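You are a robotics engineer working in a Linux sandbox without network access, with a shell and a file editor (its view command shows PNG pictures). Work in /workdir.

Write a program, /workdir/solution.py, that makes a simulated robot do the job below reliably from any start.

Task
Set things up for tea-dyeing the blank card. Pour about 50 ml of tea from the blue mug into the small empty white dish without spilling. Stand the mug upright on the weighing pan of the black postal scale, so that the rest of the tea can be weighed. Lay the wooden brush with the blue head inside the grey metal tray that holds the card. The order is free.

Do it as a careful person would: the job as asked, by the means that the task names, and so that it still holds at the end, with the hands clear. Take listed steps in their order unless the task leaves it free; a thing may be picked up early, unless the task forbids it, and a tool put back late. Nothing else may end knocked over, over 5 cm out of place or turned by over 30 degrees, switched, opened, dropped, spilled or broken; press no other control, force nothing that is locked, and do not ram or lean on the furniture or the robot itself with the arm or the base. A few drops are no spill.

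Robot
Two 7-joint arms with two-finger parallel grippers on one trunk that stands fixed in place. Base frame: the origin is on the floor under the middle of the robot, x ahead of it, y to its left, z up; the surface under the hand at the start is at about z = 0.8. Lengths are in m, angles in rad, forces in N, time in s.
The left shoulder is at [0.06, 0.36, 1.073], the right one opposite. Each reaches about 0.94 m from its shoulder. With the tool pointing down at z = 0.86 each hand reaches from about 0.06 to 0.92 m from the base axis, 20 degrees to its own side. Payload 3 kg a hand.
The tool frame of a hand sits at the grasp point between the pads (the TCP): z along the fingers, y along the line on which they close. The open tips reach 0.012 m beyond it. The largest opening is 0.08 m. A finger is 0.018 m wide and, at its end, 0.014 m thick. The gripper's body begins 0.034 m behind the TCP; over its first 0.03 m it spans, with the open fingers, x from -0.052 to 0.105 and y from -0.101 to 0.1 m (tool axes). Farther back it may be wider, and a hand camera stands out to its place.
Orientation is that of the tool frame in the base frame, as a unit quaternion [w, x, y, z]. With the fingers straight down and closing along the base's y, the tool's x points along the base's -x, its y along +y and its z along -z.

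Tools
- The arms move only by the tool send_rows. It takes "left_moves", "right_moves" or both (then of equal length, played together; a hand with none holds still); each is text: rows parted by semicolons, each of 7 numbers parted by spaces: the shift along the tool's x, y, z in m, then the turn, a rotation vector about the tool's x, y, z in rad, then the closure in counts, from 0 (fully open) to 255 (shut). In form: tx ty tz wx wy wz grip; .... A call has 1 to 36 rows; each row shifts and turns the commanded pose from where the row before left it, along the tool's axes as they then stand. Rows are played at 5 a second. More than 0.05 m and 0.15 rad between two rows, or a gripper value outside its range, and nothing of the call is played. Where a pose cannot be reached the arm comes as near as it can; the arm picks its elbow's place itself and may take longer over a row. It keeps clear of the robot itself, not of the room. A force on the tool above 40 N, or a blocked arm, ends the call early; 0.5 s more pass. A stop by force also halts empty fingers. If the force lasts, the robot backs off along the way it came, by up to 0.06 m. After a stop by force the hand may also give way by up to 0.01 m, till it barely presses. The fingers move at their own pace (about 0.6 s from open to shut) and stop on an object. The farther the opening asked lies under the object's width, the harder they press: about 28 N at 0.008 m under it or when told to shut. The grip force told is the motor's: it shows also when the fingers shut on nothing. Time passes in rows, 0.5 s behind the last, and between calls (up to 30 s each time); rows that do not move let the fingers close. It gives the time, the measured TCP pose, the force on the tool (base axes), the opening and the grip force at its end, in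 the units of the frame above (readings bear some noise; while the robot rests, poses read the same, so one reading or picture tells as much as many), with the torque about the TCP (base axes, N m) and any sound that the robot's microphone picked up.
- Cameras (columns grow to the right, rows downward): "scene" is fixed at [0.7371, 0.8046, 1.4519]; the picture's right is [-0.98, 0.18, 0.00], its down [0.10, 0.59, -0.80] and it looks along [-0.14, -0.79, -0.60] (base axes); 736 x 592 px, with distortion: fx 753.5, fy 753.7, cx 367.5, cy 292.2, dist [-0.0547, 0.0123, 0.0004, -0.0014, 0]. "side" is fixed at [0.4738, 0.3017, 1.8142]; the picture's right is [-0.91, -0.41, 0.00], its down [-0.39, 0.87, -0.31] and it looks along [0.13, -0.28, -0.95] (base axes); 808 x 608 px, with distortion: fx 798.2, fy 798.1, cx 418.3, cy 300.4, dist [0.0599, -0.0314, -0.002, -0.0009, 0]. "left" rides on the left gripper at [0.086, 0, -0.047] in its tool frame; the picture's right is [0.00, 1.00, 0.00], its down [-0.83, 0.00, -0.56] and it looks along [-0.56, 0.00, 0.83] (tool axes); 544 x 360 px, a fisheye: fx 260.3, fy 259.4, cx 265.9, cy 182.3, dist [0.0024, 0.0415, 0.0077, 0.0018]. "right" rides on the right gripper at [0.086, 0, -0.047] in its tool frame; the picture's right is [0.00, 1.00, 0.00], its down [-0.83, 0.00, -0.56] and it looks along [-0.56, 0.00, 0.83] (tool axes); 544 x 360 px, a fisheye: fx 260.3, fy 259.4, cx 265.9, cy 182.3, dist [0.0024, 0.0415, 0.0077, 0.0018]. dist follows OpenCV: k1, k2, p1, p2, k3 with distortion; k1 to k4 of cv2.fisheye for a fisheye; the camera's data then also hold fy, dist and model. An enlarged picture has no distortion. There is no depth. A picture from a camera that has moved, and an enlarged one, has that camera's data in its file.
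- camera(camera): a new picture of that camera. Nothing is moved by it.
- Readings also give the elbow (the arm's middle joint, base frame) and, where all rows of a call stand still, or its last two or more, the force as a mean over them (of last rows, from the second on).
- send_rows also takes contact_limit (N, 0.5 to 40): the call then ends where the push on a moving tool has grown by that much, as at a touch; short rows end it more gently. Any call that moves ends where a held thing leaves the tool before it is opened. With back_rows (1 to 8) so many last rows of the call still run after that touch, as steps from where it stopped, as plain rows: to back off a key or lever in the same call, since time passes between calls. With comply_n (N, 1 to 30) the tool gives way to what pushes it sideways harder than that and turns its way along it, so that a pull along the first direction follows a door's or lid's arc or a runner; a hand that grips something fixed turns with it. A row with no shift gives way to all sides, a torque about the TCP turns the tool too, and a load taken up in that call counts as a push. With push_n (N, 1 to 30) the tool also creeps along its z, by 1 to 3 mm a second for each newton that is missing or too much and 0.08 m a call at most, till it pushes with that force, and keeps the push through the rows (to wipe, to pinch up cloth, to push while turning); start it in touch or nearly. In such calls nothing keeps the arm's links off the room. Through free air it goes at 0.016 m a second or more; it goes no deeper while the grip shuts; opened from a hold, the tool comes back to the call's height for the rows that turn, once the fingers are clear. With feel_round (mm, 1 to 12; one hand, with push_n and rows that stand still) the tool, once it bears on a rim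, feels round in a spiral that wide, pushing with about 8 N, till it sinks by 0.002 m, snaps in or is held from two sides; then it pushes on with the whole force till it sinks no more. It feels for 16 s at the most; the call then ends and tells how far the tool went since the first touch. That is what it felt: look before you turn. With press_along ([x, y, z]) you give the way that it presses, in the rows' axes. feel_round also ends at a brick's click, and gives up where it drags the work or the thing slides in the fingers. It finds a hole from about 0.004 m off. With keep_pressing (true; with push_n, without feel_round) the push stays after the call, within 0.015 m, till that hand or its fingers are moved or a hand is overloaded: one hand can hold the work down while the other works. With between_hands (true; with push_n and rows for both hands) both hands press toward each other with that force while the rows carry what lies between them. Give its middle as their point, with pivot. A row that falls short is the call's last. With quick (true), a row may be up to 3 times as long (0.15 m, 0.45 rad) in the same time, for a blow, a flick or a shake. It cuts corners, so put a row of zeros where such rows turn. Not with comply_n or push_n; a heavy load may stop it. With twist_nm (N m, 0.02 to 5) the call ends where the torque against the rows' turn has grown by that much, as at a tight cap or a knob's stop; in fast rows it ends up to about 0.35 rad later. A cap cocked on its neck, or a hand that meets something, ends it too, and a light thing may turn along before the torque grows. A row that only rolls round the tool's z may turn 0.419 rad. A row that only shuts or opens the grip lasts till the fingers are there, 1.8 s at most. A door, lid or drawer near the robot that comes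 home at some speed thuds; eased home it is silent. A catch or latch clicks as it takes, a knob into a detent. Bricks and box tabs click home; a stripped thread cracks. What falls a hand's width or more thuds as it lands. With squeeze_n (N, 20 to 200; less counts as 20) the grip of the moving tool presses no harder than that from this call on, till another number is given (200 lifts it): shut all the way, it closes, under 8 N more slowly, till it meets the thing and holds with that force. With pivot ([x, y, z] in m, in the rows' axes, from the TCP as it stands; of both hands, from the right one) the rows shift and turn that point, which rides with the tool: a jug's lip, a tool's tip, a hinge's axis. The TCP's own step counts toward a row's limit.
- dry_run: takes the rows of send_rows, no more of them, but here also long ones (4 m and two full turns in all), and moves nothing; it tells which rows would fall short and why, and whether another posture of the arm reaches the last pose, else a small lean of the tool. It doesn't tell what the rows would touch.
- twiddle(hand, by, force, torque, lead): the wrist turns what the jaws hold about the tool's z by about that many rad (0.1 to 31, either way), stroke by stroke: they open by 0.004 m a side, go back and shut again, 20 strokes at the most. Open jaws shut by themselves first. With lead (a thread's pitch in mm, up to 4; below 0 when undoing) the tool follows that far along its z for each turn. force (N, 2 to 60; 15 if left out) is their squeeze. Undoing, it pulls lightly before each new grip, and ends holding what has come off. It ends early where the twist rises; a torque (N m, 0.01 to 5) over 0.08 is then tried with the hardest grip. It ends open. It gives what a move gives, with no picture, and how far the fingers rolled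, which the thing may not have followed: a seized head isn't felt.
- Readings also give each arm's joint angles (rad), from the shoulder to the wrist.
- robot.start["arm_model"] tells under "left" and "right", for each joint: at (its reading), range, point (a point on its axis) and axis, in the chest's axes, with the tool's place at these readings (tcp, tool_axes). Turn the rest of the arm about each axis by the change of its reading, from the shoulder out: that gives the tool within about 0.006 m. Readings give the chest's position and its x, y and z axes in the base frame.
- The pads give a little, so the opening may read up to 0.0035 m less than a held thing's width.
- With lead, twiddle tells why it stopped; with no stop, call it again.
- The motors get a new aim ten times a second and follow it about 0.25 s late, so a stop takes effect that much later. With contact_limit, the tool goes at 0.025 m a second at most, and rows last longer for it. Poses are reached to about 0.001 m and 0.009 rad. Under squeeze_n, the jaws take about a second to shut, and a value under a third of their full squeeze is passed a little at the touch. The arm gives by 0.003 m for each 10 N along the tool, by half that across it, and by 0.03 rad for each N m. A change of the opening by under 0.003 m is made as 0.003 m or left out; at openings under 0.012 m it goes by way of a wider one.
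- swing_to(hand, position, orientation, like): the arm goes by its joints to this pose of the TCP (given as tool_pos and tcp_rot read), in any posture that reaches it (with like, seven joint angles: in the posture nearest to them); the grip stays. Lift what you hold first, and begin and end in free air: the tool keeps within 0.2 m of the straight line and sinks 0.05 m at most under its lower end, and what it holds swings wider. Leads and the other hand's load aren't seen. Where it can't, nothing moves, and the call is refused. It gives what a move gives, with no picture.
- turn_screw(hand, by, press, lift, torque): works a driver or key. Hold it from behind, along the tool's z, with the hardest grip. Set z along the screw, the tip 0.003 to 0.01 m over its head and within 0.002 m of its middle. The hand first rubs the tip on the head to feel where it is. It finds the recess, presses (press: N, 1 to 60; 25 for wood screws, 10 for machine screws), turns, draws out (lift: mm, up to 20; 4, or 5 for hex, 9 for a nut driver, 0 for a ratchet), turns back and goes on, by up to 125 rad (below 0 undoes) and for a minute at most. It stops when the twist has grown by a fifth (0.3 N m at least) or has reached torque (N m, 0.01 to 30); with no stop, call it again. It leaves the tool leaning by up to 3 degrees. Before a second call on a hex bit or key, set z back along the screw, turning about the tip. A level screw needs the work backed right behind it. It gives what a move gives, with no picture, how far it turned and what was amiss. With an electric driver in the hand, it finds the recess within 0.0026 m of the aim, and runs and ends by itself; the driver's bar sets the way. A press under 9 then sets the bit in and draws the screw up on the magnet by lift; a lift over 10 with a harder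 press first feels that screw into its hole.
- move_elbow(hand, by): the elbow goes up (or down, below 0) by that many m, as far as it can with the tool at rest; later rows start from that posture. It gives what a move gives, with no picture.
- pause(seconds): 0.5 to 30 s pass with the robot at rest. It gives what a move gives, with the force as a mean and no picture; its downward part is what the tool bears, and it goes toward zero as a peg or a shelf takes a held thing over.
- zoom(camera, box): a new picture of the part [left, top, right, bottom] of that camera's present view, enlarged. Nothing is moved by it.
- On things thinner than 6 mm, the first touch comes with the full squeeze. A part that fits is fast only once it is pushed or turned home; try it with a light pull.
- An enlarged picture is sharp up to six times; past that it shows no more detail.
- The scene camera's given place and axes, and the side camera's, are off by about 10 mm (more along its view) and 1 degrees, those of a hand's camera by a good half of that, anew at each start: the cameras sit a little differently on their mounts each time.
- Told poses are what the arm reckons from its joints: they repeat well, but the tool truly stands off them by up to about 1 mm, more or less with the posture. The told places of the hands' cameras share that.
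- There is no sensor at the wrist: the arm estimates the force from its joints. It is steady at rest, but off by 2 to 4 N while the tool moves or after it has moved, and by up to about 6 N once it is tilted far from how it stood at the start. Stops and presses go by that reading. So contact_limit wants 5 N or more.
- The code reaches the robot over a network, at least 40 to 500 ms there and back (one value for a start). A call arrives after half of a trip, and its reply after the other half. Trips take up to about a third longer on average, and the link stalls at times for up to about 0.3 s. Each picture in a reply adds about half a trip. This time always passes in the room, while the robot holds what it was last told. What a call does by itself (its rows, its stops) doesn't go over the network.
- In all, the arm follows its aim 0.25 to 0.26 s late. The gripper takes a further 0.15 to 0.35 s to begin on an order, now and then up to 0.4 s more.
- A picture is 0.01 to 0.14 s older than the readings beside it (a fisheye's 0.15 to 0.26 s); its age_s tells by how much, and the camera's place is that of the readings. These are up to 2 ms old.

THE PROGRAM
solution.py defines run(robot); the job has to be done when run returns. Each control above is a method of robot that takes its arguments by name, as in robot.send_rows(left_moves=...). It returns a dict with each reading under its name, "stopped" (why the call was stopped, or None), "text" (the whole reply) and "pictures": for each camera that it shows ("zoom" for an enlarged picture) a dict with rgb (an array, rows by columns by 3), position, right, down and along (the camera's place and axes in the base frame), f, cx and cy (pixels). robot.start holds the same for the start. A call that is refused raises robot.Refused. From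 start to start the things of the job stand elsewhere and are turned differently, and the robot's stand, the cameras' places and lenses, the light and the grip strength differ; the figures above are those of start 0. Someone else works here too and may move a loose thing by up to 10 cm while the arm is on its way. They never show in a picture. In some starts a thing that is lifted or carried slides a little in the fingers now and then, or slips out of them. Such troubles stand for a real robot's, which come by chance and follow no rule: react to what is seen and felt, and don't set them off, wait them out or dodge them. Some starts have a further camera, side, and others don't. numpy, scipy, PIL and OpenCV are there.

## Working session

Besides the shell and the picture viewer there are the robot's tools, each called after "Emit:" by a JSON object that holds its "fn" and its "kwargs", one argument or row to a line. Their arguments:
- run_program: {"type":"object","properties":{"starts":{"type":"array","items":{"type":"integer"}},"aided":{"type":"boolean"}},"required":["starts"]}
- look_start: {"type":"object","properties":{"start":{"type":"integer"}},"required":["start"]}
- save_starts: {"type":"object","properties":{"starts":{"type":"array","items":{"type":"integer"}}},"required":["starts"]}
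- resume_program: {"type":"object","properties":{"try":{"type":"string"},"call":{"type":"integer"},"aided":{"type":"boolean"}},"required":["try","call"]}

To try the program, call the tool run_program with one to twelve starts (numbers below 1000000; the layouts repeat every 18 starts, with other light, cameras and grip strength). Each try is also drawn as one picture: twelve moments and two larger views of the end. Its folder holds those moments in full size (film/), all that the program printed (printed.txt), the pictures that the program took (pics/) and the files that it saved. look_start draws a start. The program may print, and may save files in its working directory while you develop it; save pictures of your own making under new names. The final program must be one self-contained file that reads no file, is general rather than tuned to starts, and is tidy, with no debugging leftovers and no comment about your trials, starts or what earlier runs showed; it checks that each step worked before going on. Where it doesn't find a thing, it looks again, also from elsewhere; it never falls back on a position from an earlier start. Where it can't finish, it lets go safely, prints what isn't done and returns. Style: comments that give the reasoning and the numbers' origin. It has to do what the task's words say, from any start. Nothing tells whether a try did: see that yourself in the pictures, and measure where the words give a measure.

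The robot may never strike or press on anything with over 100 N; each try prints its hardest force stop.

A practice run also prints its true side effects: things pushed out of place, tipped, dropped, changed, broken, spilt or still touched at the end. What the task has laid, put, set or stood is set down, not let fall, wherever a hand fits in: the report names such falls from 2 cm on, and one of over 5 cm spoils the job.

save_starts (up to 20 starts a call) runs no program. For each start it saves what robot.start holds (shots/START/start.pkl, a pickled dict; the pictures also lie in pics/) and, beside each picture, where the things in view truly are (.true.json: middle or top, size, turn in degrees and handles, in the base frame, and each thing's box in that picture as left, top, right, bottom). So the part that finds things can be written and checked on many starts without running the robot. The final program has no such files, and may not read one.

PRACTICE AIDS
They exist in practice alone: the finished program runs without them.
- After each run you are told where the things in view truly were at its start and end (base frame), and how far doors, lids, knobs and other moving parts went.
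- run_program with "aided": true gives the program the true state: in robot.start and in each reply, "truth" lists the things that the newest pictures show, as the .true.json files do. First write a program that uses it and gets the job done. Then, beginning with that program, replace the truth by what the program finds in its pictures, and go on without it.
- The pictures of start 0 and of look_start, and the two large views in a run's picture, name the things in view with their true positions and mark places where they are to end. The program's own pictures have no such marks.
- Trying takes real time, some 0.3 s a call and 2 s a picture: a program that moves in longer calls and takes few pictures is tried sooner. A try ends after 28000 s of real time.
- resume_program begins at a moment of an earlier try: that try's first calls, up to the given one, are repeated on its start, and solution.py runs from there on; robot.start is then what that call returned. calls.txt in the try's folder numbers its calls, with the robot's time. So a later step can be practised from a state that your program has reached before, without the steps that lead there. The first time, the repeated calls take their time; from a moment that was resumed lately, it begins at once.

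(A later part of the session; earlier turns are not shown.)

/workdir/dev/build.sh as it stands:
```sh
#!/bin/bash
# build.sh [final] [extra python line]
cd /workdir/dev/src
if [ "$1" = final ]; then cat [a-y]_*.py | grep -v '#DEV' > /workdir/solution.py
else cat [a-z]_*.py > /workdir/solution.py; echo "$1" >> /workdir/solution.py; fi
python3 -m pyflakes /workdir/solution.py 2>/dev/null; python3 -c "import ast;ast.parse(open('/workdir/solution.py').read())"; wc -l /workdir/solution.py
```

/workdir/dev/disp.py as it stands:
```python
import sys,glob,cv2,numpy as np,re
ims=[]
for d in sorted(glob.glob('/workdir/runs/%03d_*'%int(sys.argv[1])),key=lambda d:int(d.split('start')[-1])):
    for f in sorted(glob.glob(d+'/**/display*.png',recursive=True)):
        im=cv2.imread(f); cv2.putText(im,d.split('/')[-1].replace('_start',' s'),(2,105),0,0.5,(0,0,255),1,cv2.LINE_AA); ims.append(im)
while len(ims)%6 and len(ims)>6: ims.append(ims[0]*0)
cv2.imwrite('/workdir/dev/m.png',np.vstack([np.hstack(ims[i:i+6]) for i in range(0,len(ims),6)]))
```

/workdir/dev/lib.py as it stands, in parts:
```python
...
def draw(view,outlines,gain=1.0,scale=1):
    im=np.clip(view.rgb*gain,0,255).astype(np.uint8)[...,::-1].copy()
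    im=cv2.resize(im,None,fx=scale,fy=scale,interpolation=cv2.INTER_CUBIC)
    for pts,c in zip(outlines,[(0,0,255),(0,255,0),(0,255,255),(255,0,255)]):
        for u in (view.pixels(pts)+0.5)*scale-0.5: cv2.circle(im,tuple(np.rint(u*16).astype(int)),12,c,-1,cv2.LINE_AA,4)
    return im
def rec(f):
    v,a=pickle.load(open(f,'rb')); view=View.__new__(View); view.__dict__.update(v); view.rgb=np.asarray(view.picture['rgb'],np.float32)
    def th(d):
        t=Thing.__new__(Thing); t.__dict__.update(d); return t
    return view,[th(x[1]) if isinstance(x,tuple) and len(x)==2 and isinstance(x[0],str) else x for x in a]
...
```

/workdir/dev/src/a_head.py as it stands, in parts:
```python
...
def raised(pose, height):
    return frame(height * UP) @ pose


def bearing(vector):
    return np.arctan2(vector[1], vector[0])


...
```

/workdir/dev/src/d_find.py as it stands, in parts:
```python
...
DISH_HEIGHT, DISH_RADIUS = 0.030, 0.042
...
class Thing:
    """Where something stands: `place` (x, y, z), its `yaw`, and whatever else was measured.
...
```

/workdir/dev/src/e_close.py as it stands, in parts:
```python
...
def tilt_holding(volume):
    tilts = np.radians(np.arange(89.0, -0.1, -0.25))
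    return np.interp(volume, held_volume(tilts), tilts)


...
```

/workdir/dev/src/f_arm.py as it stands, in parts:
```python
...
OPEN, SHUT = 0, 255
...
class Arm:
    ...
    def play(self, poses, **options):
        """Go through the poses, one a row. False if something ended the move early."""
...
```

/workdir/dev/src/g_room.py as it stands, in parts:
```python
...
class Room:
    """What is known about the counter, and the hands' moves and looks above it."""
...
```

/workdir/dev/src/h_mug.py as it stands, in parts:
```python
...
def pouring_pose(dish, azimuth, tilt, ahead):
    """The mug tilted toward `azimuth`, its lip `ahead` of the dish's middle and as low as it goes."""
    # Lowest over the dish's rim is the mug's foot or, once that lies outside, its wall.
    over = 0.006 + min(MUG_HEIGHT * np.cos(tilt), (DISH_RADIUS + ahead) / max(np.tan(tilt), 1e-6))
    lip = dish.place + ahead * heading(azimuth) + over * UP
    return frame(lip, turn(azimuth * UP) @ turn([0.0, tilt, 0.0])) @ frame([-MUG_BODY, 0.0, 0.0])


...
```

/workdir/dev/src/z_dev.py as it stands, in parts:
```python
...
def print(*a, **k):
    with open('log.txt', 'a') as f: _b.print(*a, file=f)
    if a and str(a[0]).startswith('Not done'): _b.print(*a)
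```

View /workdir/dev/m.png

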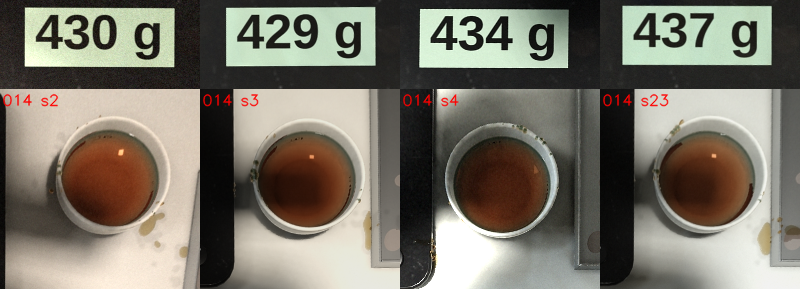

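View /workdir/dev/m2.png

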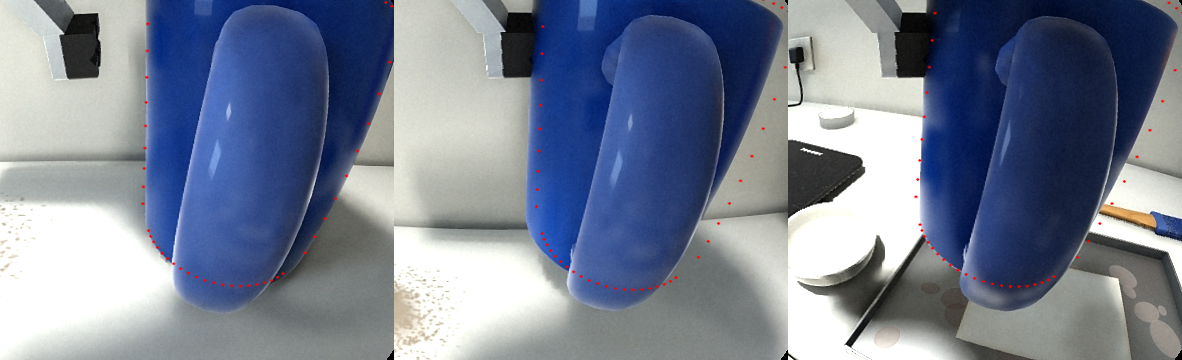

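```bash
cd /workdir/dev
sed -n 24,36p ../runs/014_start2/calls.txt; ls ../runs/014_start2/film; python3 -c "
import cv2,glob
for f in sorted(glob.glob('/workdir/runs/014_start2/film/*.png'))[:2]: print(cv2.imread(f).shape)"
cat > src/zz_pourexp.py <<'E'
def pourexp(robot, dish, volume, course, watch=True):
    room = Room(robot); arm = room.arms[0]
    room.dish = Thing((*dish, 0.83), radius=DISH_RADIUS); room.wall = 0.9
    az = bearing(room.dish.place - arm.shoulder) + np.pi / 2
    held = np.linalg.inv(arm.pose) @ pouring_pose(room.dish, az, tilt_holding(volume + 30.0), 0.021)
    arm.grip = SHUT
    def tool(t, l, h=0.0): return raised(pouring_pose(room.dish, az, t, l), h) @ np.linalg.inv(held)
    _b.print(np.round(np.linalg.inv(held)[:3, 3], 4))
    arm.play([tool(tilt_holding(volume + v), l) for v, l in course])
    return room, arm, tool
E
./build.sh "
def run(robot):
    c=pouring_course(181.0,50.0)
    pourexp(robot,(0.6311,0.0079),181.0,[(held_volume(t)-181,l) for t,l in c[1:]])
"
```

```text
24 36.9 s dry_run
25 39.8 s send_rows
26 44.5 s send_rows
27 44.8 s camera
28 47.3 s send_rows
29 54.3 s send_rows
30 60.0 s send_rows
31 60.3 s dry_run
32 61.9 s send_rows
33 65.5 s send_rows
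34 67.0 s send_rows
35 67.3 s camera
36 69.5 s send_rows
00_0s.png
01_13s.png
02_27s.png
03_40s.png
04_54s.png
05_65s.png
06_77s.png
07_89s.png
08_102s.png
09_119s.png
10_132s.png
11_140s.png
(400, 640, 3)
(400, 640, 3)
1414 /workdir/solution.py
```

```bash
cd /workdir; ls; ls dev dev/src; wc -l dev/src/*; cat dev/build.sh
```

```text
dev
pics
runs
shots
solution.py
start0
dev:
base0.py
build.sh
cal1.py
common.py
disp.py
e1.py
e2.py
e3.py
e4.py
e5.py
e6.py
e7.py
g1.py
hand.png
lib.py
m.png
m2.png
mont.py
montr.py
scene0.png
scene1.png
scene2.png
src
t_find.py
top.png

dev/src:
a_head.py
b_view.py
c_cal.py
d_find.py
e_close.py
f_arm.py
g_room.py
h_mug.py
i_brush.py
j_run.py
z_dev.py
zz_pourexp.py
   57 dev/src/a_head.py
  113 dev/src/b_view.py
   62 dev/src/c_cal.py
  284 dev/src/d_find.py
  114 dev/src/e_close.py
  137 dev/src/f_arm.py
  151 dev/src/g_room.py
  289 dev/src/h_mug.py
  149 dev/src/i_brush.py
   11 dev/src/j_run.py
   42 dev/src/z_dev.py
   10 dev/src/zz_pourexp.py
 1419 total
#!/bin/bash
# build.sh [final] [extra python line]
cd /workdir/dev/src
if [ "$1" = final ]; then cat [a-y]_*.py | grep -v '#DEV' > /workdir/solution.py
else cat [a-z]_*.py > /workdir/solution.py; echo "$1" >> /workdir/solution.py; fi
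python3 -m pyflakes /workdir/solution.py 2>/dev/null; python3 -c "import ast;ast.parse(open('/workdir/solution.py').read())"; wc -l /workdir/solution.py
```

```bash
cd /workdir/dev/src; cat a_head.py b_view.py c_cal.py
```

```text
"""Set things up for tea-dyeing: pour 50 ml of tea, weigh the mug, lay the brush in the tray."""
import itertools

import cv2
import numpy as np
from scipy import ndimage
from scipy.optimize import brentq, least_squares
from scipy.spatial.transform import Rotation

UP = np.array([0.0, 0.0, 1.0])


def turn(rotvec):
    return Rotation.from_rotvec(rotvec).as_matrix()


def heading(angle):
    """The level unit vector(s) at an angle from the base's x."""
    angle = np.asarray(angle, float)
    return np.stack([np.cos(angle), np.sin(angle), np.zeros_like(angle)], -1)


def wrap(angle):
    return (angle + np.pi) % (2 * np.pi) - np.pi


def unit(vectors):
    return vectors / np.maximum(np.linalg.norm(vectors, axis=-1, keepdims=True), 1e-12)


def frame(position, rotation=np.eye(3)):
    """A pose as a 4 by 4 matrix."""
    pose = np.eye(4)
    pose[:3, :3], pose[:3, 3] = rotation, position
    return pose


def placed(pose, points):
    return np.asarray(points) @ pose[:3, :3].T + pose[:3, 3]


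def raised(pose, height):
    return frame(height * UP) @ pose


def bearing(vector):
    return np.arctan2(vector[1], vector[0])


def level_distance(first, second):
    return np.linalg.norm(np.subtract(first, second)[..., :2], axis=-1)


class Trouble(Exception):
    """A step that can't be finished."""


# ------------------------------------------------------------------ pictures

class View:
    """A hand camera's picture. `mount` is the camera's shift and turn off its told place,
    `opening` that of the fingers, and `load` lists clouds of points that block the sight."""

    def __init__(self, picture, mount=np.zeros(6), opening=0.08, load=()):
        self.picture, self.opening, self.load = picture, opening, load
        self.rgb = np.asarray(picture["rgb"], np.float32)
        axes = np.array([picture["right"], picture["down"], picture["along"]], float).T
        axes = Rotation.from_matrix(axes).as_matrix()
        self.position = np.array(picture["position"], float) + axes @ mount[:3]
        self.axes = axes @ turn(mount[3:])
        self.focal = np.array([picture["f"], picture.get("fy", picture["f"])], float)
        self.centre = np.array([picture["cx"], picture["cy"]], float)
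        self.fisheye = picture.get("model") == "fisheye"

    def pixels(self, points):
        local = (np.asarray(points, float) - self.position) @ self.axes
        if self.fisheye:
            across = np.hypot(local[..., 0], local[..., 1]) + 1e-12
            angle = np.arctan2(across, local[..., 2])
            bent = angle * np.polyval([*self.picture["dist"][3::-1], 1.0], angle ** 2)
            flat = local[..., :2] * (bent / across)[..., None]
        else:
            flat = local[..., :2] / np.maximum(local[..., 2:], 1e-4)
        return flat * self.focal + self.centre

    def shows(self, pixels, margin=2):
        rows, columns = self.rgb.shape[:2]
        return ((pixels >= margin) & (pixels <= np.array([columns, rows]) - 1 - margin)).all(-1)

    def shadow(self, clouds):
        """An image that is 1 where the convex hulls of these clouds of points cover it."""
        covered = np.zeros(self.rgb.shape[:2], np.float32)
        for points in clouds:
            corners = np.clip(np.rint(self.pixels(points)), -5000, 5000).astype(np.int32)
            cv2.fillConvexPoly(covered, cv2.convexHull(corners), 1.0)
        return covered

    def brightness(self):
        """Log brightness: a step in it means the same in shade and in full light."""
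        return np.log(self.rgb.mean(-1) + 12.0)

    def balanced(self):
        """The picture with the light's colour cast taken out."""
        rgb = cv2.GaussianBlur(self.rgb, (0, 0), 0.6)
        logs = np.log(rgb + 8.0)
        level = logs.mean(-1)
        # The room is white and grey for the most part; burnt-out pixels no longer show the cast.
        plain = (level > np.percentile(level, 40)) & (self.rgb.max(-1) < 250) & (np.ptp(logs, axis=-1) < 0.4)
        cast = np.median((logs - level[..., None])[plain], 0) if plain.any() else 0.0
        return np.exp(logs - cast) - 8.0

    def blueness(self):
        rgb = self.balanced()
        return rgb[..., 2] - rgb[..., 0]


def sample(image, pixels):
    """The image's values at an array of pixel places (of any shape)."""
    at = [pixels[..., 1], pixels[..., 0]]
    if image.ndim == 2:
        return ndimage.map_coordinates(image, at, order=1, mode="nearest")
    return np.stack([sample(image[..., k], pixels) for k in range(image.shape[2])], -1)


def outline_in_picture(view, outline):
    """An outline is (points, tangents, outward). Gives its pixels and outward unit normals."""
    points, tangents, outward = outline
    pixels = view.pixels(points)
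    along = unit(view.pixels(points + 1e-4 * tangents) - pixels)
    normals = np.stack([along[..., 1], -along[..., 0]], -1)
    side = ((view.pixels(points + 1e-4 * outward) - pixels) * normals).sum(-1)
    return pixels, normals * np.where(side < 0, -1.0, 1.0)[..., None]


def fit_outline(view, image, model, start, spread, reaches, floor, polarity=1):
    """Fit model(parameters) -> outline to the edges of an image.

    Each round looks `reach` pixels to either side of every outline point for the steepest step
    (rising outward with polarity 1, of either sign with 0) and solves for the parameters, which
    are held near `start` within `spread`. Gives them, and for each point whether it lies on a
    step of at least `floor` a pixel.
    """
    start, spread = np.array(start, float), np.array(spread, float)
    found = start.copy()
    for reach in reaches:
        pixels, normals = outline_in_picture(view, model(found))
        offsets = np.arange(-reach - 1, reach + 1.01, 0.5)
        profile = sample(image, pixels[:, None] + offsets[:, None] * normals[:, None])
        slope = np.gradient(profile, 0.5, axis=1)
        slope = np.abs(slope) if polarity == 0 else polarity * slope
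        slope = ndimage.gaussian_filter1d(slope, 1.0, axis=1, mode="nearest")
        best = slope[:, 1:-1].argmax(1) + 1
        before, peak, after = (slope[np.arange(len(best)), best + k] for k in (-1, 0, 1))
        fraction = np.clip(0.5 * (after - before) / np.maximum(2 * peak - before - after, 1e-9), -1, 1)
        edges = pixels + (offsets[best] + 0.5 * fraction)[:, None] * normals
        usable = (peak > floor) & view.shows(edges)

        def misfit(scaled):
            return ((view.pixels(model(start + scaled * spread)[0]) - edges) * normals).sum(-1)

        def residuals(scaled, width=max(0.5, reach / 4)):
            # Cauchy weighting of the edges alone: stray edges count little, the prior in full.
            off = misfit(scaled)[usable]
            return np.r_[np.sign(off) * 2 * width * np.sqrt(np.log1p((off / width) ** 2)), scaled]

        scaled = least_squares(residuals, (found - start) / spread, max_nfev=15).x
        found = start + scaled * spread
    return found, usable & (np.abs(misfit(scaled)) < max(1.0, reaches[-1] / 2))


# ------------------------------------------------------------------ the hand's own camera

# The camera's told axes (columns: right, down, along) and place in the tool frame.
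CAMERA_AXES = np.array([[0.0, -0.8269, -0.5624], [1.0, 0.0, 0.0], [0.0, -0.5624, 0.8269]])
CAMERA_PLACE = np.array([0.0857, 0.0, -0.0478])
# The black pad of a fully open finger, as a box in the tool frame (measured in its pictures).
PAD_X, PAD_INNER, PAD_OUTER, PAD_TOP, PAD_END = 0.0092, 0.0401, 0.0485, -0.005, 0.009


def pad_outline():
    """The edges of both pads that the camera sees against something lighter."""
    x, inner, outer, top, end = PAD_X, PAD_INNER, PAD_OUTER, PAD_TOP, PAD_END
    edges = [((x, outer, top + 0.002), (x, outer, end - 0.002), (0, 1, 0)),
             ((x, inner + 0.001, end), (x, outer - 0.0015, end), (0, 0, 1)),
             ((-x, inner + 0.001, top), (-x, outer - 0.002, top), (0, 0, -1)),
             ((-x, inner, top + 0.001), (-x, inner, top + 0.005), (0, -1, 0)),
             ((0.003 - x, outer, top), (x - 0.003, outer, top), (0, 1, 0))]
    rows = [np.array([point, unit(np.subtract(last, first)), outward]) * (1, side, 1)
            for side in (1, -1) for first, last, outward in edges
            for point in np.linspace(first, last, 6)]
    return tuple(np.stack(rows, 1))


def measure_mount(picture):
    """How the camera sits off its told place, from where it sees the open fingers' pads.

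    The told place is off by up to 15 mm. Tied to the pads, whatever lies near the fingers is
    measured to about a millimetre. Gives the mount and the share of the pads' edges found.
    """
    view = View({**picture, "position": np.zeros(3), "right": (1, 0, 0), "down": (0, 1, 0),
                 "along": (0, 0, 1)})
    points, tangents, outward = pad_outline()

    def model(mount):
        axes = CAMERA_AXES @ turn(mount[3:])
        return (points - CAMERA_PLACE - CAMERA_AXES @ mount[:3]) @ axes, tangents @ axes, outward @ axes

    image = cv2.GaussianBlur(view.brightness(), (0, 0), 0.7)
    across, along = np.arange(-0.012, 0.0121, 0.001), np.arange(-0.020, 0.0201, 0.002)
    shifts = np.stack(np.meshgrid(across, across, along), -1).reshape(-1, 3)
    normals = outline_in_picture(view, model(np.zeros(6)))[1]
    pixels = view.pixels(model(np.zeros(6))[0] - shifts[:, None])
    step = sample(image, pixels + 2.5 * normals) - sample(image, pixels - 2.5 * normals)
    start = np.r_[shifts[np.clip(step, -0.5, 0.7).mean(1).argmax()], np.zeros(3)]
    mount, on_edge = fit_outline(view, image, model, start, [0.005] * 6, (4, 2, 2), 0.05)
    return mount, on_edge.mean()


def clear_of_hand(view, points):
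    """Which points the camera sees, past the fingers, the gripper's body and what is held."""
    sight = unit((np.asarray(points) - view.position) @ view.axes)
    in_tool = sight @ CAMERA_AXES.T
    # Where the line of sight crosses the plane of the fingers.
    crossing = CAMERA_PLACE + in_tool * (CAMERA_PLACE[0] / np.maximum(-in_tool[..., :1], 1e-6))
    y, z = np.abs(crossing[..., 1]), crossing[..., 2]
    hidden = (z < -0.022) | ((z < 0.020) & (y > view.opening / 2 - 0.012) & (y < view.opening / 2 + 0.045))
    pixels = view.pixels(points)
    if view.load:
        hidden |= sample(cv2.dilate(view.shadow(view.load), np.ones((13, 13))), pixels) > 0.5
    return view.shows(pixels) & (sight[..., 2] > 0.38) & ~hidden
```

```bash
cd /workdir/dev/src; cat d_find.py
```

```text
# ------------------------------------------------------------------ the things (sizes in m)

COUNTER_Z = 0.8
COUNTER_DEPTH = 0.45
MUG_HEIGHT, MUG_RADIUS, MUG_BODY, MUG_FOOT = 0.095, 0.040, 0.039, 0.037
MUG_DEPTH, MUG_BORE = 0.0885, 0.0343
MUG_GLAZE = 0.0382          # radius at which the blue glaze meets the white on top of the rim
# The middle line of the handle: distance from the mug's axis, height over its foot.
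MUG_HANDLE = np.array([(0.047, 0.081), (0.056, 0.081), (0.065, 0.074), (0.071, 0.060),
                       (0.069, 0.046), (0.060, 0.033), (0.049, 0.026)])
DISH_HEIGHT, DISH_RADIUS = 0.030, 0.042
DISH_RIDGE = 0.0412         # radius of the top of its rim
SCALE_SIZE, SCALE_HEIGHT = (0.22, 0.17), 0.018
SCALE_DISPLAY, SCALE_PAN = -0.086, 0.018    # their middles along the scale's length
TRAY_SIZE, TRAY_HEIGHT = (0.24, 0.18), 0.014
BRUSH_LENGTH, BRUSH_WIDTH, BRUSH_HEAD, BRUSH_THICKNESS = 0.206, 0.036, 0.058, 0.008


class Thing:
    """Where something stands: `place` (x, y, z), its `yaw`, and whatever else was measured.

    To the hands it is a block: a rectangle of `size`, grown by `radius`, that ends at `top`.
    """

    def __init__(self, place, yaw=0.0, size=(0.0, 0.0), radius=0.0, top=None, **more):
        self.place, self.yaw = np.array(place, float), float(yaw)
        self.size, self.radius = np.array(size, float), radius
        self.top = self.place[2] if top is None else top
        self.__dict__.update(more)

    def local(self, points):
        """Points in the thing's own level axes."""
        return (np.asarray(points) - self.place) @ turn(self.yaw * UP)

    def beside(self, points):
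        """How far points are outside the thing, seen from above."""
        outside = np.abs(self.local(points)[..., :2]) - self.size / 2
        return np.linalg.norm(np.maximum(outside, 0), axis=-1) + np.minimum(outside.max(-1), 0) - self.radius

    def gap(self, points):
        return np.maximum(self.beside(points), points[..., 2] - self.top).min()


def colour_masks(view):
    """Which pixels are of the colours looked for, by the ratios of red, green and blue."""
    red, green, blue = np.moveaxis(np.log(view.balanced() + 8.0), -1, 0)
    return {"blue": (blue - red > 0.33) & (green - red > 0.0) & (blue - green > 0.15),
            "wood": (red - blue > 0.5) & (red - green > 0.15) & (green - blue > 0.2),
            "purple": (blue - green > 0.35) & (red - green > 0.15),
            "green": (green - red > 0.25) & (green - blue > 0.2),
            "tea": (red - blue > 0.3) & (red - green > 0.15)}


class Survey:
    """Several pictures laid over one another as a map of the counter, seen from above."""

    CELL = 0.002
    XS, YS = np.arange(0.30, 1.04, CELL), np.arange(-0.62, 0.66, CELL)

    def __init__(self, views):
        self.views = views
        self.masks = [colour_masks(view) for view in views]
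        self.cells = np.stack([*np.meshgrid(self.XS, self.YS, indexing="ij"),
                               np.zeros((len(self.XS), len(self.YS)))], -1)
        self.laid = {}

    def lay(self, images, height):
        """Each view's image at that height over the counter, and where the view has sight."""
        if height not in self.laid:
            points = self.cells + (COUNTER_Z + height) * UP
            self.laid[height] = ([view.pixels(points).astype(np.float32) for view in self.views],
                                 np.array([clear_of_hand(view, points) for view in self.views]))
        pixels, seen = self.laid[height]
        return np.array([cv2.remap(image.astype(np.float32), at, None, cv2.INTER_LINEAR)
                         for image, at in zip(images, pixels)]), seen

    def colour(self, name, height):
        """The share of the views in which each cell has that colour."""
        maps, seen = self.lay([masks[name] for masks in self.masks], height)
        return (maps * seen).sum(0) / np.maximum(seen.sum(0), 1)

    def edges(self, height):
        """Edge strength (0 to 1) with the doubled angle of the edge's normal, as two layers.

        Doubling makes it blind to which side is lighter, since glare turns the tray from dark to
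        white; faint edges count almost as much as strong ones, since the dish is white on white.
        """
        maps, seen = self.lay([view.brightness() for view in self.views], height)
        total = np.zeros(maps.shape[1:], complex)
        for image, mask in zip(maps, seen):
            slope = ndimage.gaussian_filter(image, 0.7, (1, 0)) + 1j * ndimage.gaussian_filter(image, 0.7, (0, 1))
            total += mask * slope ** 2 / (np.abs(slope) ** 2 + 0.02 ** 2)
        total /= np.maximum(seen.sum(0), 1)
        return [cv2.GaussianBlur(layer.astype(np.float32), (0, 0), 0.8) for layer in (total.real, total.imag)]

    def match(self, edges, outline):
        """For each cell, how well an outline centred there lies along the edges (up to 1)."""
        points, _, outward = outline
        spots = np.rint(points[:, :2] / self.CELL).astype(int)
        half = np.abs(spots).max()
        doubled = (outward[:, 0] + 1j * outward[:, 1]) ** 2 / len(points)
        score = 0
        for layer, weights in zip(edges, (doubled.real, doubled.imag)):
            kernel = np.zeros((2 * half + 1,) * 2, np.float32)
            np.add.at(kernel, tuple((spots + half).T), weights)
            score = score + cv2.filter2D(layer, -1, kernel, borderType=cv2.BORDER_CONSTANT)
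        return score

    def best(self, score, allowed, height):
        cell = np.unravel_index(np.where(allowed, score, -1).argmax(), score.shape)
        return self.cells[cell] + (COUNTER_Z + height) * UP, score[cell] if allowed[cell] else -1

    def best_rectangle(self, size, height, allowed):
        edges = self.edges(height)
        found = [(*self.best(self.match(edges, rectangle_outline((0, 0, 0), yaw, size)), allowed, height), yaw)
                 for yaw in np.radians(np.arange(-90, 90, 2))]
        place, score, yaw = max(found, key=lambda one: one[1])
        return Thing(place, yaw, size, score=score)

    def off(self, things, margin):
        """The cells that are further than `margin` outside these things."""
        clear = np.ones(self.cells.shape[:2], bool)
        for thing in things:
            if thing is not None:
                clear &= thing.beside(self.cells) > margin
        return clear

    def blobs(self, mask):
        """The connected patches of a mask as arrays of cells, largest first."""
        labels, count = ndimage.label(mask, np.ones((3, 3)))
        sizes = np.bincount(labels.ravel(), minlength=count + 1)[1:]
        return [self.cells[labels == label + 1] for label in np.argsort(-sizes)[:6]]


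def rectangle_outline(place, yaw, size, gap=0.004):
    """A level rectangle's sides, short of the corners, which may be rounded."""
    rows = []
    for side in range(4):
        outward, along = heading(yaw + side * np.pi / 2), heading(yaw + (side + 1) * np.pi / 2)
        half = size[1 - side % 2] / 2 - 0.012
        rows += [(place + outward * size[side % 2] / 2 + along * at, along, outward)
                 for at in np.arange(-half, half, gap)]
    return tuple(np.stack(rows, 1))


def circle_outline(centre, radius, axes=np.eye(3), angles=np.linspace(0, 2 * np.pi, 120, endpoint=False)):
    outward = heading(angles) @ axes.T
    return centre + radius * outward, heading(angles + np.pi / 2) @ axes.T, outward


def find_wall(survey):
    """The x of the wall: of two long edges a counter's depth apart, the far one."""
    middle = np.abs(survey.YS - 0.05) < 0.35
    lines = np.clip(survey.edges(0.0)[0][:, middle].mean(1), 0, None)
    lines = ndimage.maximum_filter1d(lines, 3)
    depth = round(COUNTER_DEPTH / survey.CELL)
    pairs = np.sqrt(lines[depth:]) + np.sqrt(lines[:-depth])
    return survey.XS[depth + ndimage.uniform_filter1d(pairs, 3).argmax()]


def find_scale(survey, on_counter):
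    """The scale, with its yaw pointing from the display to the pan; None if it isn't seen."""
    maps, seen = survey.lay([view.brightness() for view in survey.views], SCALE_HEIGHT)
    # Glare lies elsewhere in each view, so the darkest view tells the top's own shade.
    shade = np.array([image - np.percentile(image[mask & on_counter], 75) if (mask & on_counter).any() else image
                      for image, mask in zip(maps, seen)])
    shade = np.where(seen, shade, 0.0).min(0)
    dark = ndimage.uniform_filter((shade < -1.0).astype(float), round(0.14 / survey.CELL))
    scale = survey.best_rectangle(SCALE_SIZE, SCALE_HEIGHT, on_counter & (dark > 0.5))
    if scale.score < 0.35:
        return None
    local = scale.local(survey.cells)
    ends = [np.median(shade[(np.abs(local[..., 0] - side * SCALE_DISPLAY) < 0.010) & (np.abs(local[..., 1]) < 0.026)])
            for side in (1, -1)]
    if ends[1] > ends[0]:
        scale.yaw = wrap(scale.yaw + np.pi)
    return scale


def find_tray(survey, on_counter, scale):
    """The tray: a rectangle of its size that is not the scale; or None."""
    tray = survey.best_rectangle(TRAY_SIZE, TRAY_HEIGHT, on_counter & survey.off([scale], 0.06))
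    return tray if tray.score > 0.3 else None


def find_dishes(survey, on_counter, others):
    """Places that may be the dish, the likeliest first: rings of its rim's size and height."""
    score = survey.match(survey.edges(DISH_HEIGHT), circle_outline(np.zeros(3), DISH_RIDGE))
    allowed = on_counter & survey.off(others, 0.01)
    dishes = []
    for _ in range(3):
        place, fit = survey.best(score, allowed, DISH_HEIGHT)
        if fit > 0.2:
            dishes.append(Thing(place, radius=DISH_RADIUS, score=fit))
            allowed = allowed & survey.off(dishes, 0.01)
    return dishes


def find_mug(survey, on_counter, scale):
    """The mug: `place` is the middle of its rim and `yaw` points to its handle; or None."""
    blobs = survey.blobs(on_counter & (survey.colour("blue", 0.045) > 0.6))
    # The brush's head is blue too, but covers less than 20 square centimetres.
    if not blobs or len(blobs[0]) * survey.CELL ** 2 < 0.0020:
        return None
    steps = np.arange(-0.05, 0.0501, 0.0025)
    feet = blobs[0].mean(0) + COUNTER_Z * UP + np.stack(np.meshgrid(steps, steps, [0.0]), -1).reshape(-1, 3)
    if scale is not None:
        feet[scale.beside(feet) < 0, 2] = scale.top
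    votes, counts = 0, 0
    for view, masks in zip(survey.views, survey.masks):
        facing = np.arctan2(*(view.position - feet.mean(0))[1::-1])
        front = heading(facing + np.radians(np.arange(-75, 76, 25)))
        flanks = heading(facing + np.radians([-90, 90]))
        # Blue on the wall that faces the camera; not blue beside it, before it, or in the opening.
        inside = [front * MUG_RADIUS + height * UP for height in (0.010, 0.035, 0.060, 0.087)]
        outside = [flanks * (MUG_RADIUS + 0.006) + height * UP for height in (0.015, 0.04, 0.06, 0.08)]
        outside += [front * (MUG_RADIUS + 0.006), front * 0.030 + MUG_HEIGHT * UP]
        for offsets, sign in ((inside, 1), (outside, -1)):
            points = feet[:, None] + np.vstack(offsets)
            seen = clear_of_hand(view, points)
            blue = sample(masks["blue"].astype(np.float32), view.pixels(points))
            votes, counts = votes + (sign * (2 * blue - 1) * seen).sum(1), counts + seen.sum(1)
    best = votes.argmax()
    if votes[best] < max(20, 0.5 * counts[best]):
        return None
    return Thing(feet[best] + MUG_HEIGHT * UP, handle_yaw(survey.views, survey.masks, feet[best]),
                 radius=MUG_RADIUS, score=votes[best] / counts[best])


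def handle_yaw(views, all_masks, foot):
    """The direction in which a handle would explain the blue seen outside the mug's body."""
    yaws = np.radians(np.arange(0, 360, 4))
    arcs = foot + heading(yaws)[:, None] * MUG_HANDLE[:, :1] + MUG_HANDLE[:, 1:] * UP
    body = np.vstack([circle_outline(foot + height * UP, MUG_RADIUS + 0.003)[0] for height in (0, MUG_HEIGHT)])
    votes = np.zeros(len(yaws))
    for view, masks in zip(views, all_masks):
        pixels = view.pixels(arcs)
        telling = clear_of_hand(view, arcs) & (sample(view.shadow([body]), pixels) < 0.5)
        votes += ((2 * sample(masks["blue"].astype(np.float32), pixels) - 1) * telling).sum(1)
    return wrap(yaws[ndimage.gaussian_filter1d(votes, 1.5, mode="wrap").argmax()])


def find_brush(survey, on_counter):
    """The brush: `place` is its middle and `yaw` points to its head; or None."""
    wood, blue = (survey.colour(name, BRUSH_THICKNESS * 0.75) for name in ("wood", "blue"))
    best = None
    for blob in survey.blobs(on_counter & (ndimage.gaussian_filter(wood, 0.8) > 0.4)):
        if len(blob) < 60:
            break
        axis = np.linalg.svd(blob - blob.mean(0), full_matrices=False)[2][0]
        for ahead in (axis, -axis):
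            aside = np.cross(UP, ahead)
            middles = blob.mean(0) + np.arange(-0.06, 0.11, 0.001)[:, None] * ahead

            def share(layer, first, last, width):
                strip = (np.linspace(first, last, 12)[:, None, None] * ahead
                         + np.array([-width, 0, width])[:, None] * aside).reshape(-1, 3)
                cells = ((middles[:, None] + strip)[..., :2] - survey.cells[0, 0, :2]) / survey.CELL
                return sample(layer, cells[..., ::-1]).mean(1)

            # Wood from the tail to the neck and no further, then blue to the tip.
            tail, neck, tip = -BRUSH_LENGTH / 2, BRUSH_LENGTH / 2 - BRUSH_HEAD, BRUSH_LENGTH / 2
            handle, head = share(wood, tail + 0.015, neck, 0.003), share(blue, neck, tip, 0.008)
            ends = (share(wood, neck - 0.01, neck, 0.003) - share(wood, neck, neck + 0.01, 0.003)
                    + share(wood, tail, tail + 0.02, 0.003) - share(wood, tail - 0.02, tail, 0.003))
            score = handle + 0.5 * head + 0.25 * ends
            at = score.argmax()
            if handle[at] > 0.45 and head[at] > 0.3 and (best is None or score[at] > best.score):
                best = Thing(middles[at] + (COUNTER_Z + BRUSH_THICKNESS) * UP, bearing(ahead),
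                             (BRUSH_LENGTH, BRUSH_WIDTH), score=score[at])
    return best


def find_bystanders(survey, on_counter):
    """What else stands high enough to meet the hand, as upright cylinders (radius, height)."""
    found = []
    # The spray bottle is 0.1 m wide and 0.225 m tall; the sponge 0.09 by 0.06 m and 0.032 m tall.
    for colour, level, radius, height in (("purple", 0.04, 0.062, 0.23), ("green", 0.03, 0.058, 0.033)):
        for blob in survey.blobs(on_counter & (survey.colour(colour, level) > 0.6))[:1]:
            if len(blob) * survey.CELL ** 2 > 0.001:
                found.append(Thing(blob.mean(0) + COUNTER_Z * UP, radius=radius, top=COUNTER_Z + height, colour=colour))
    return found
```

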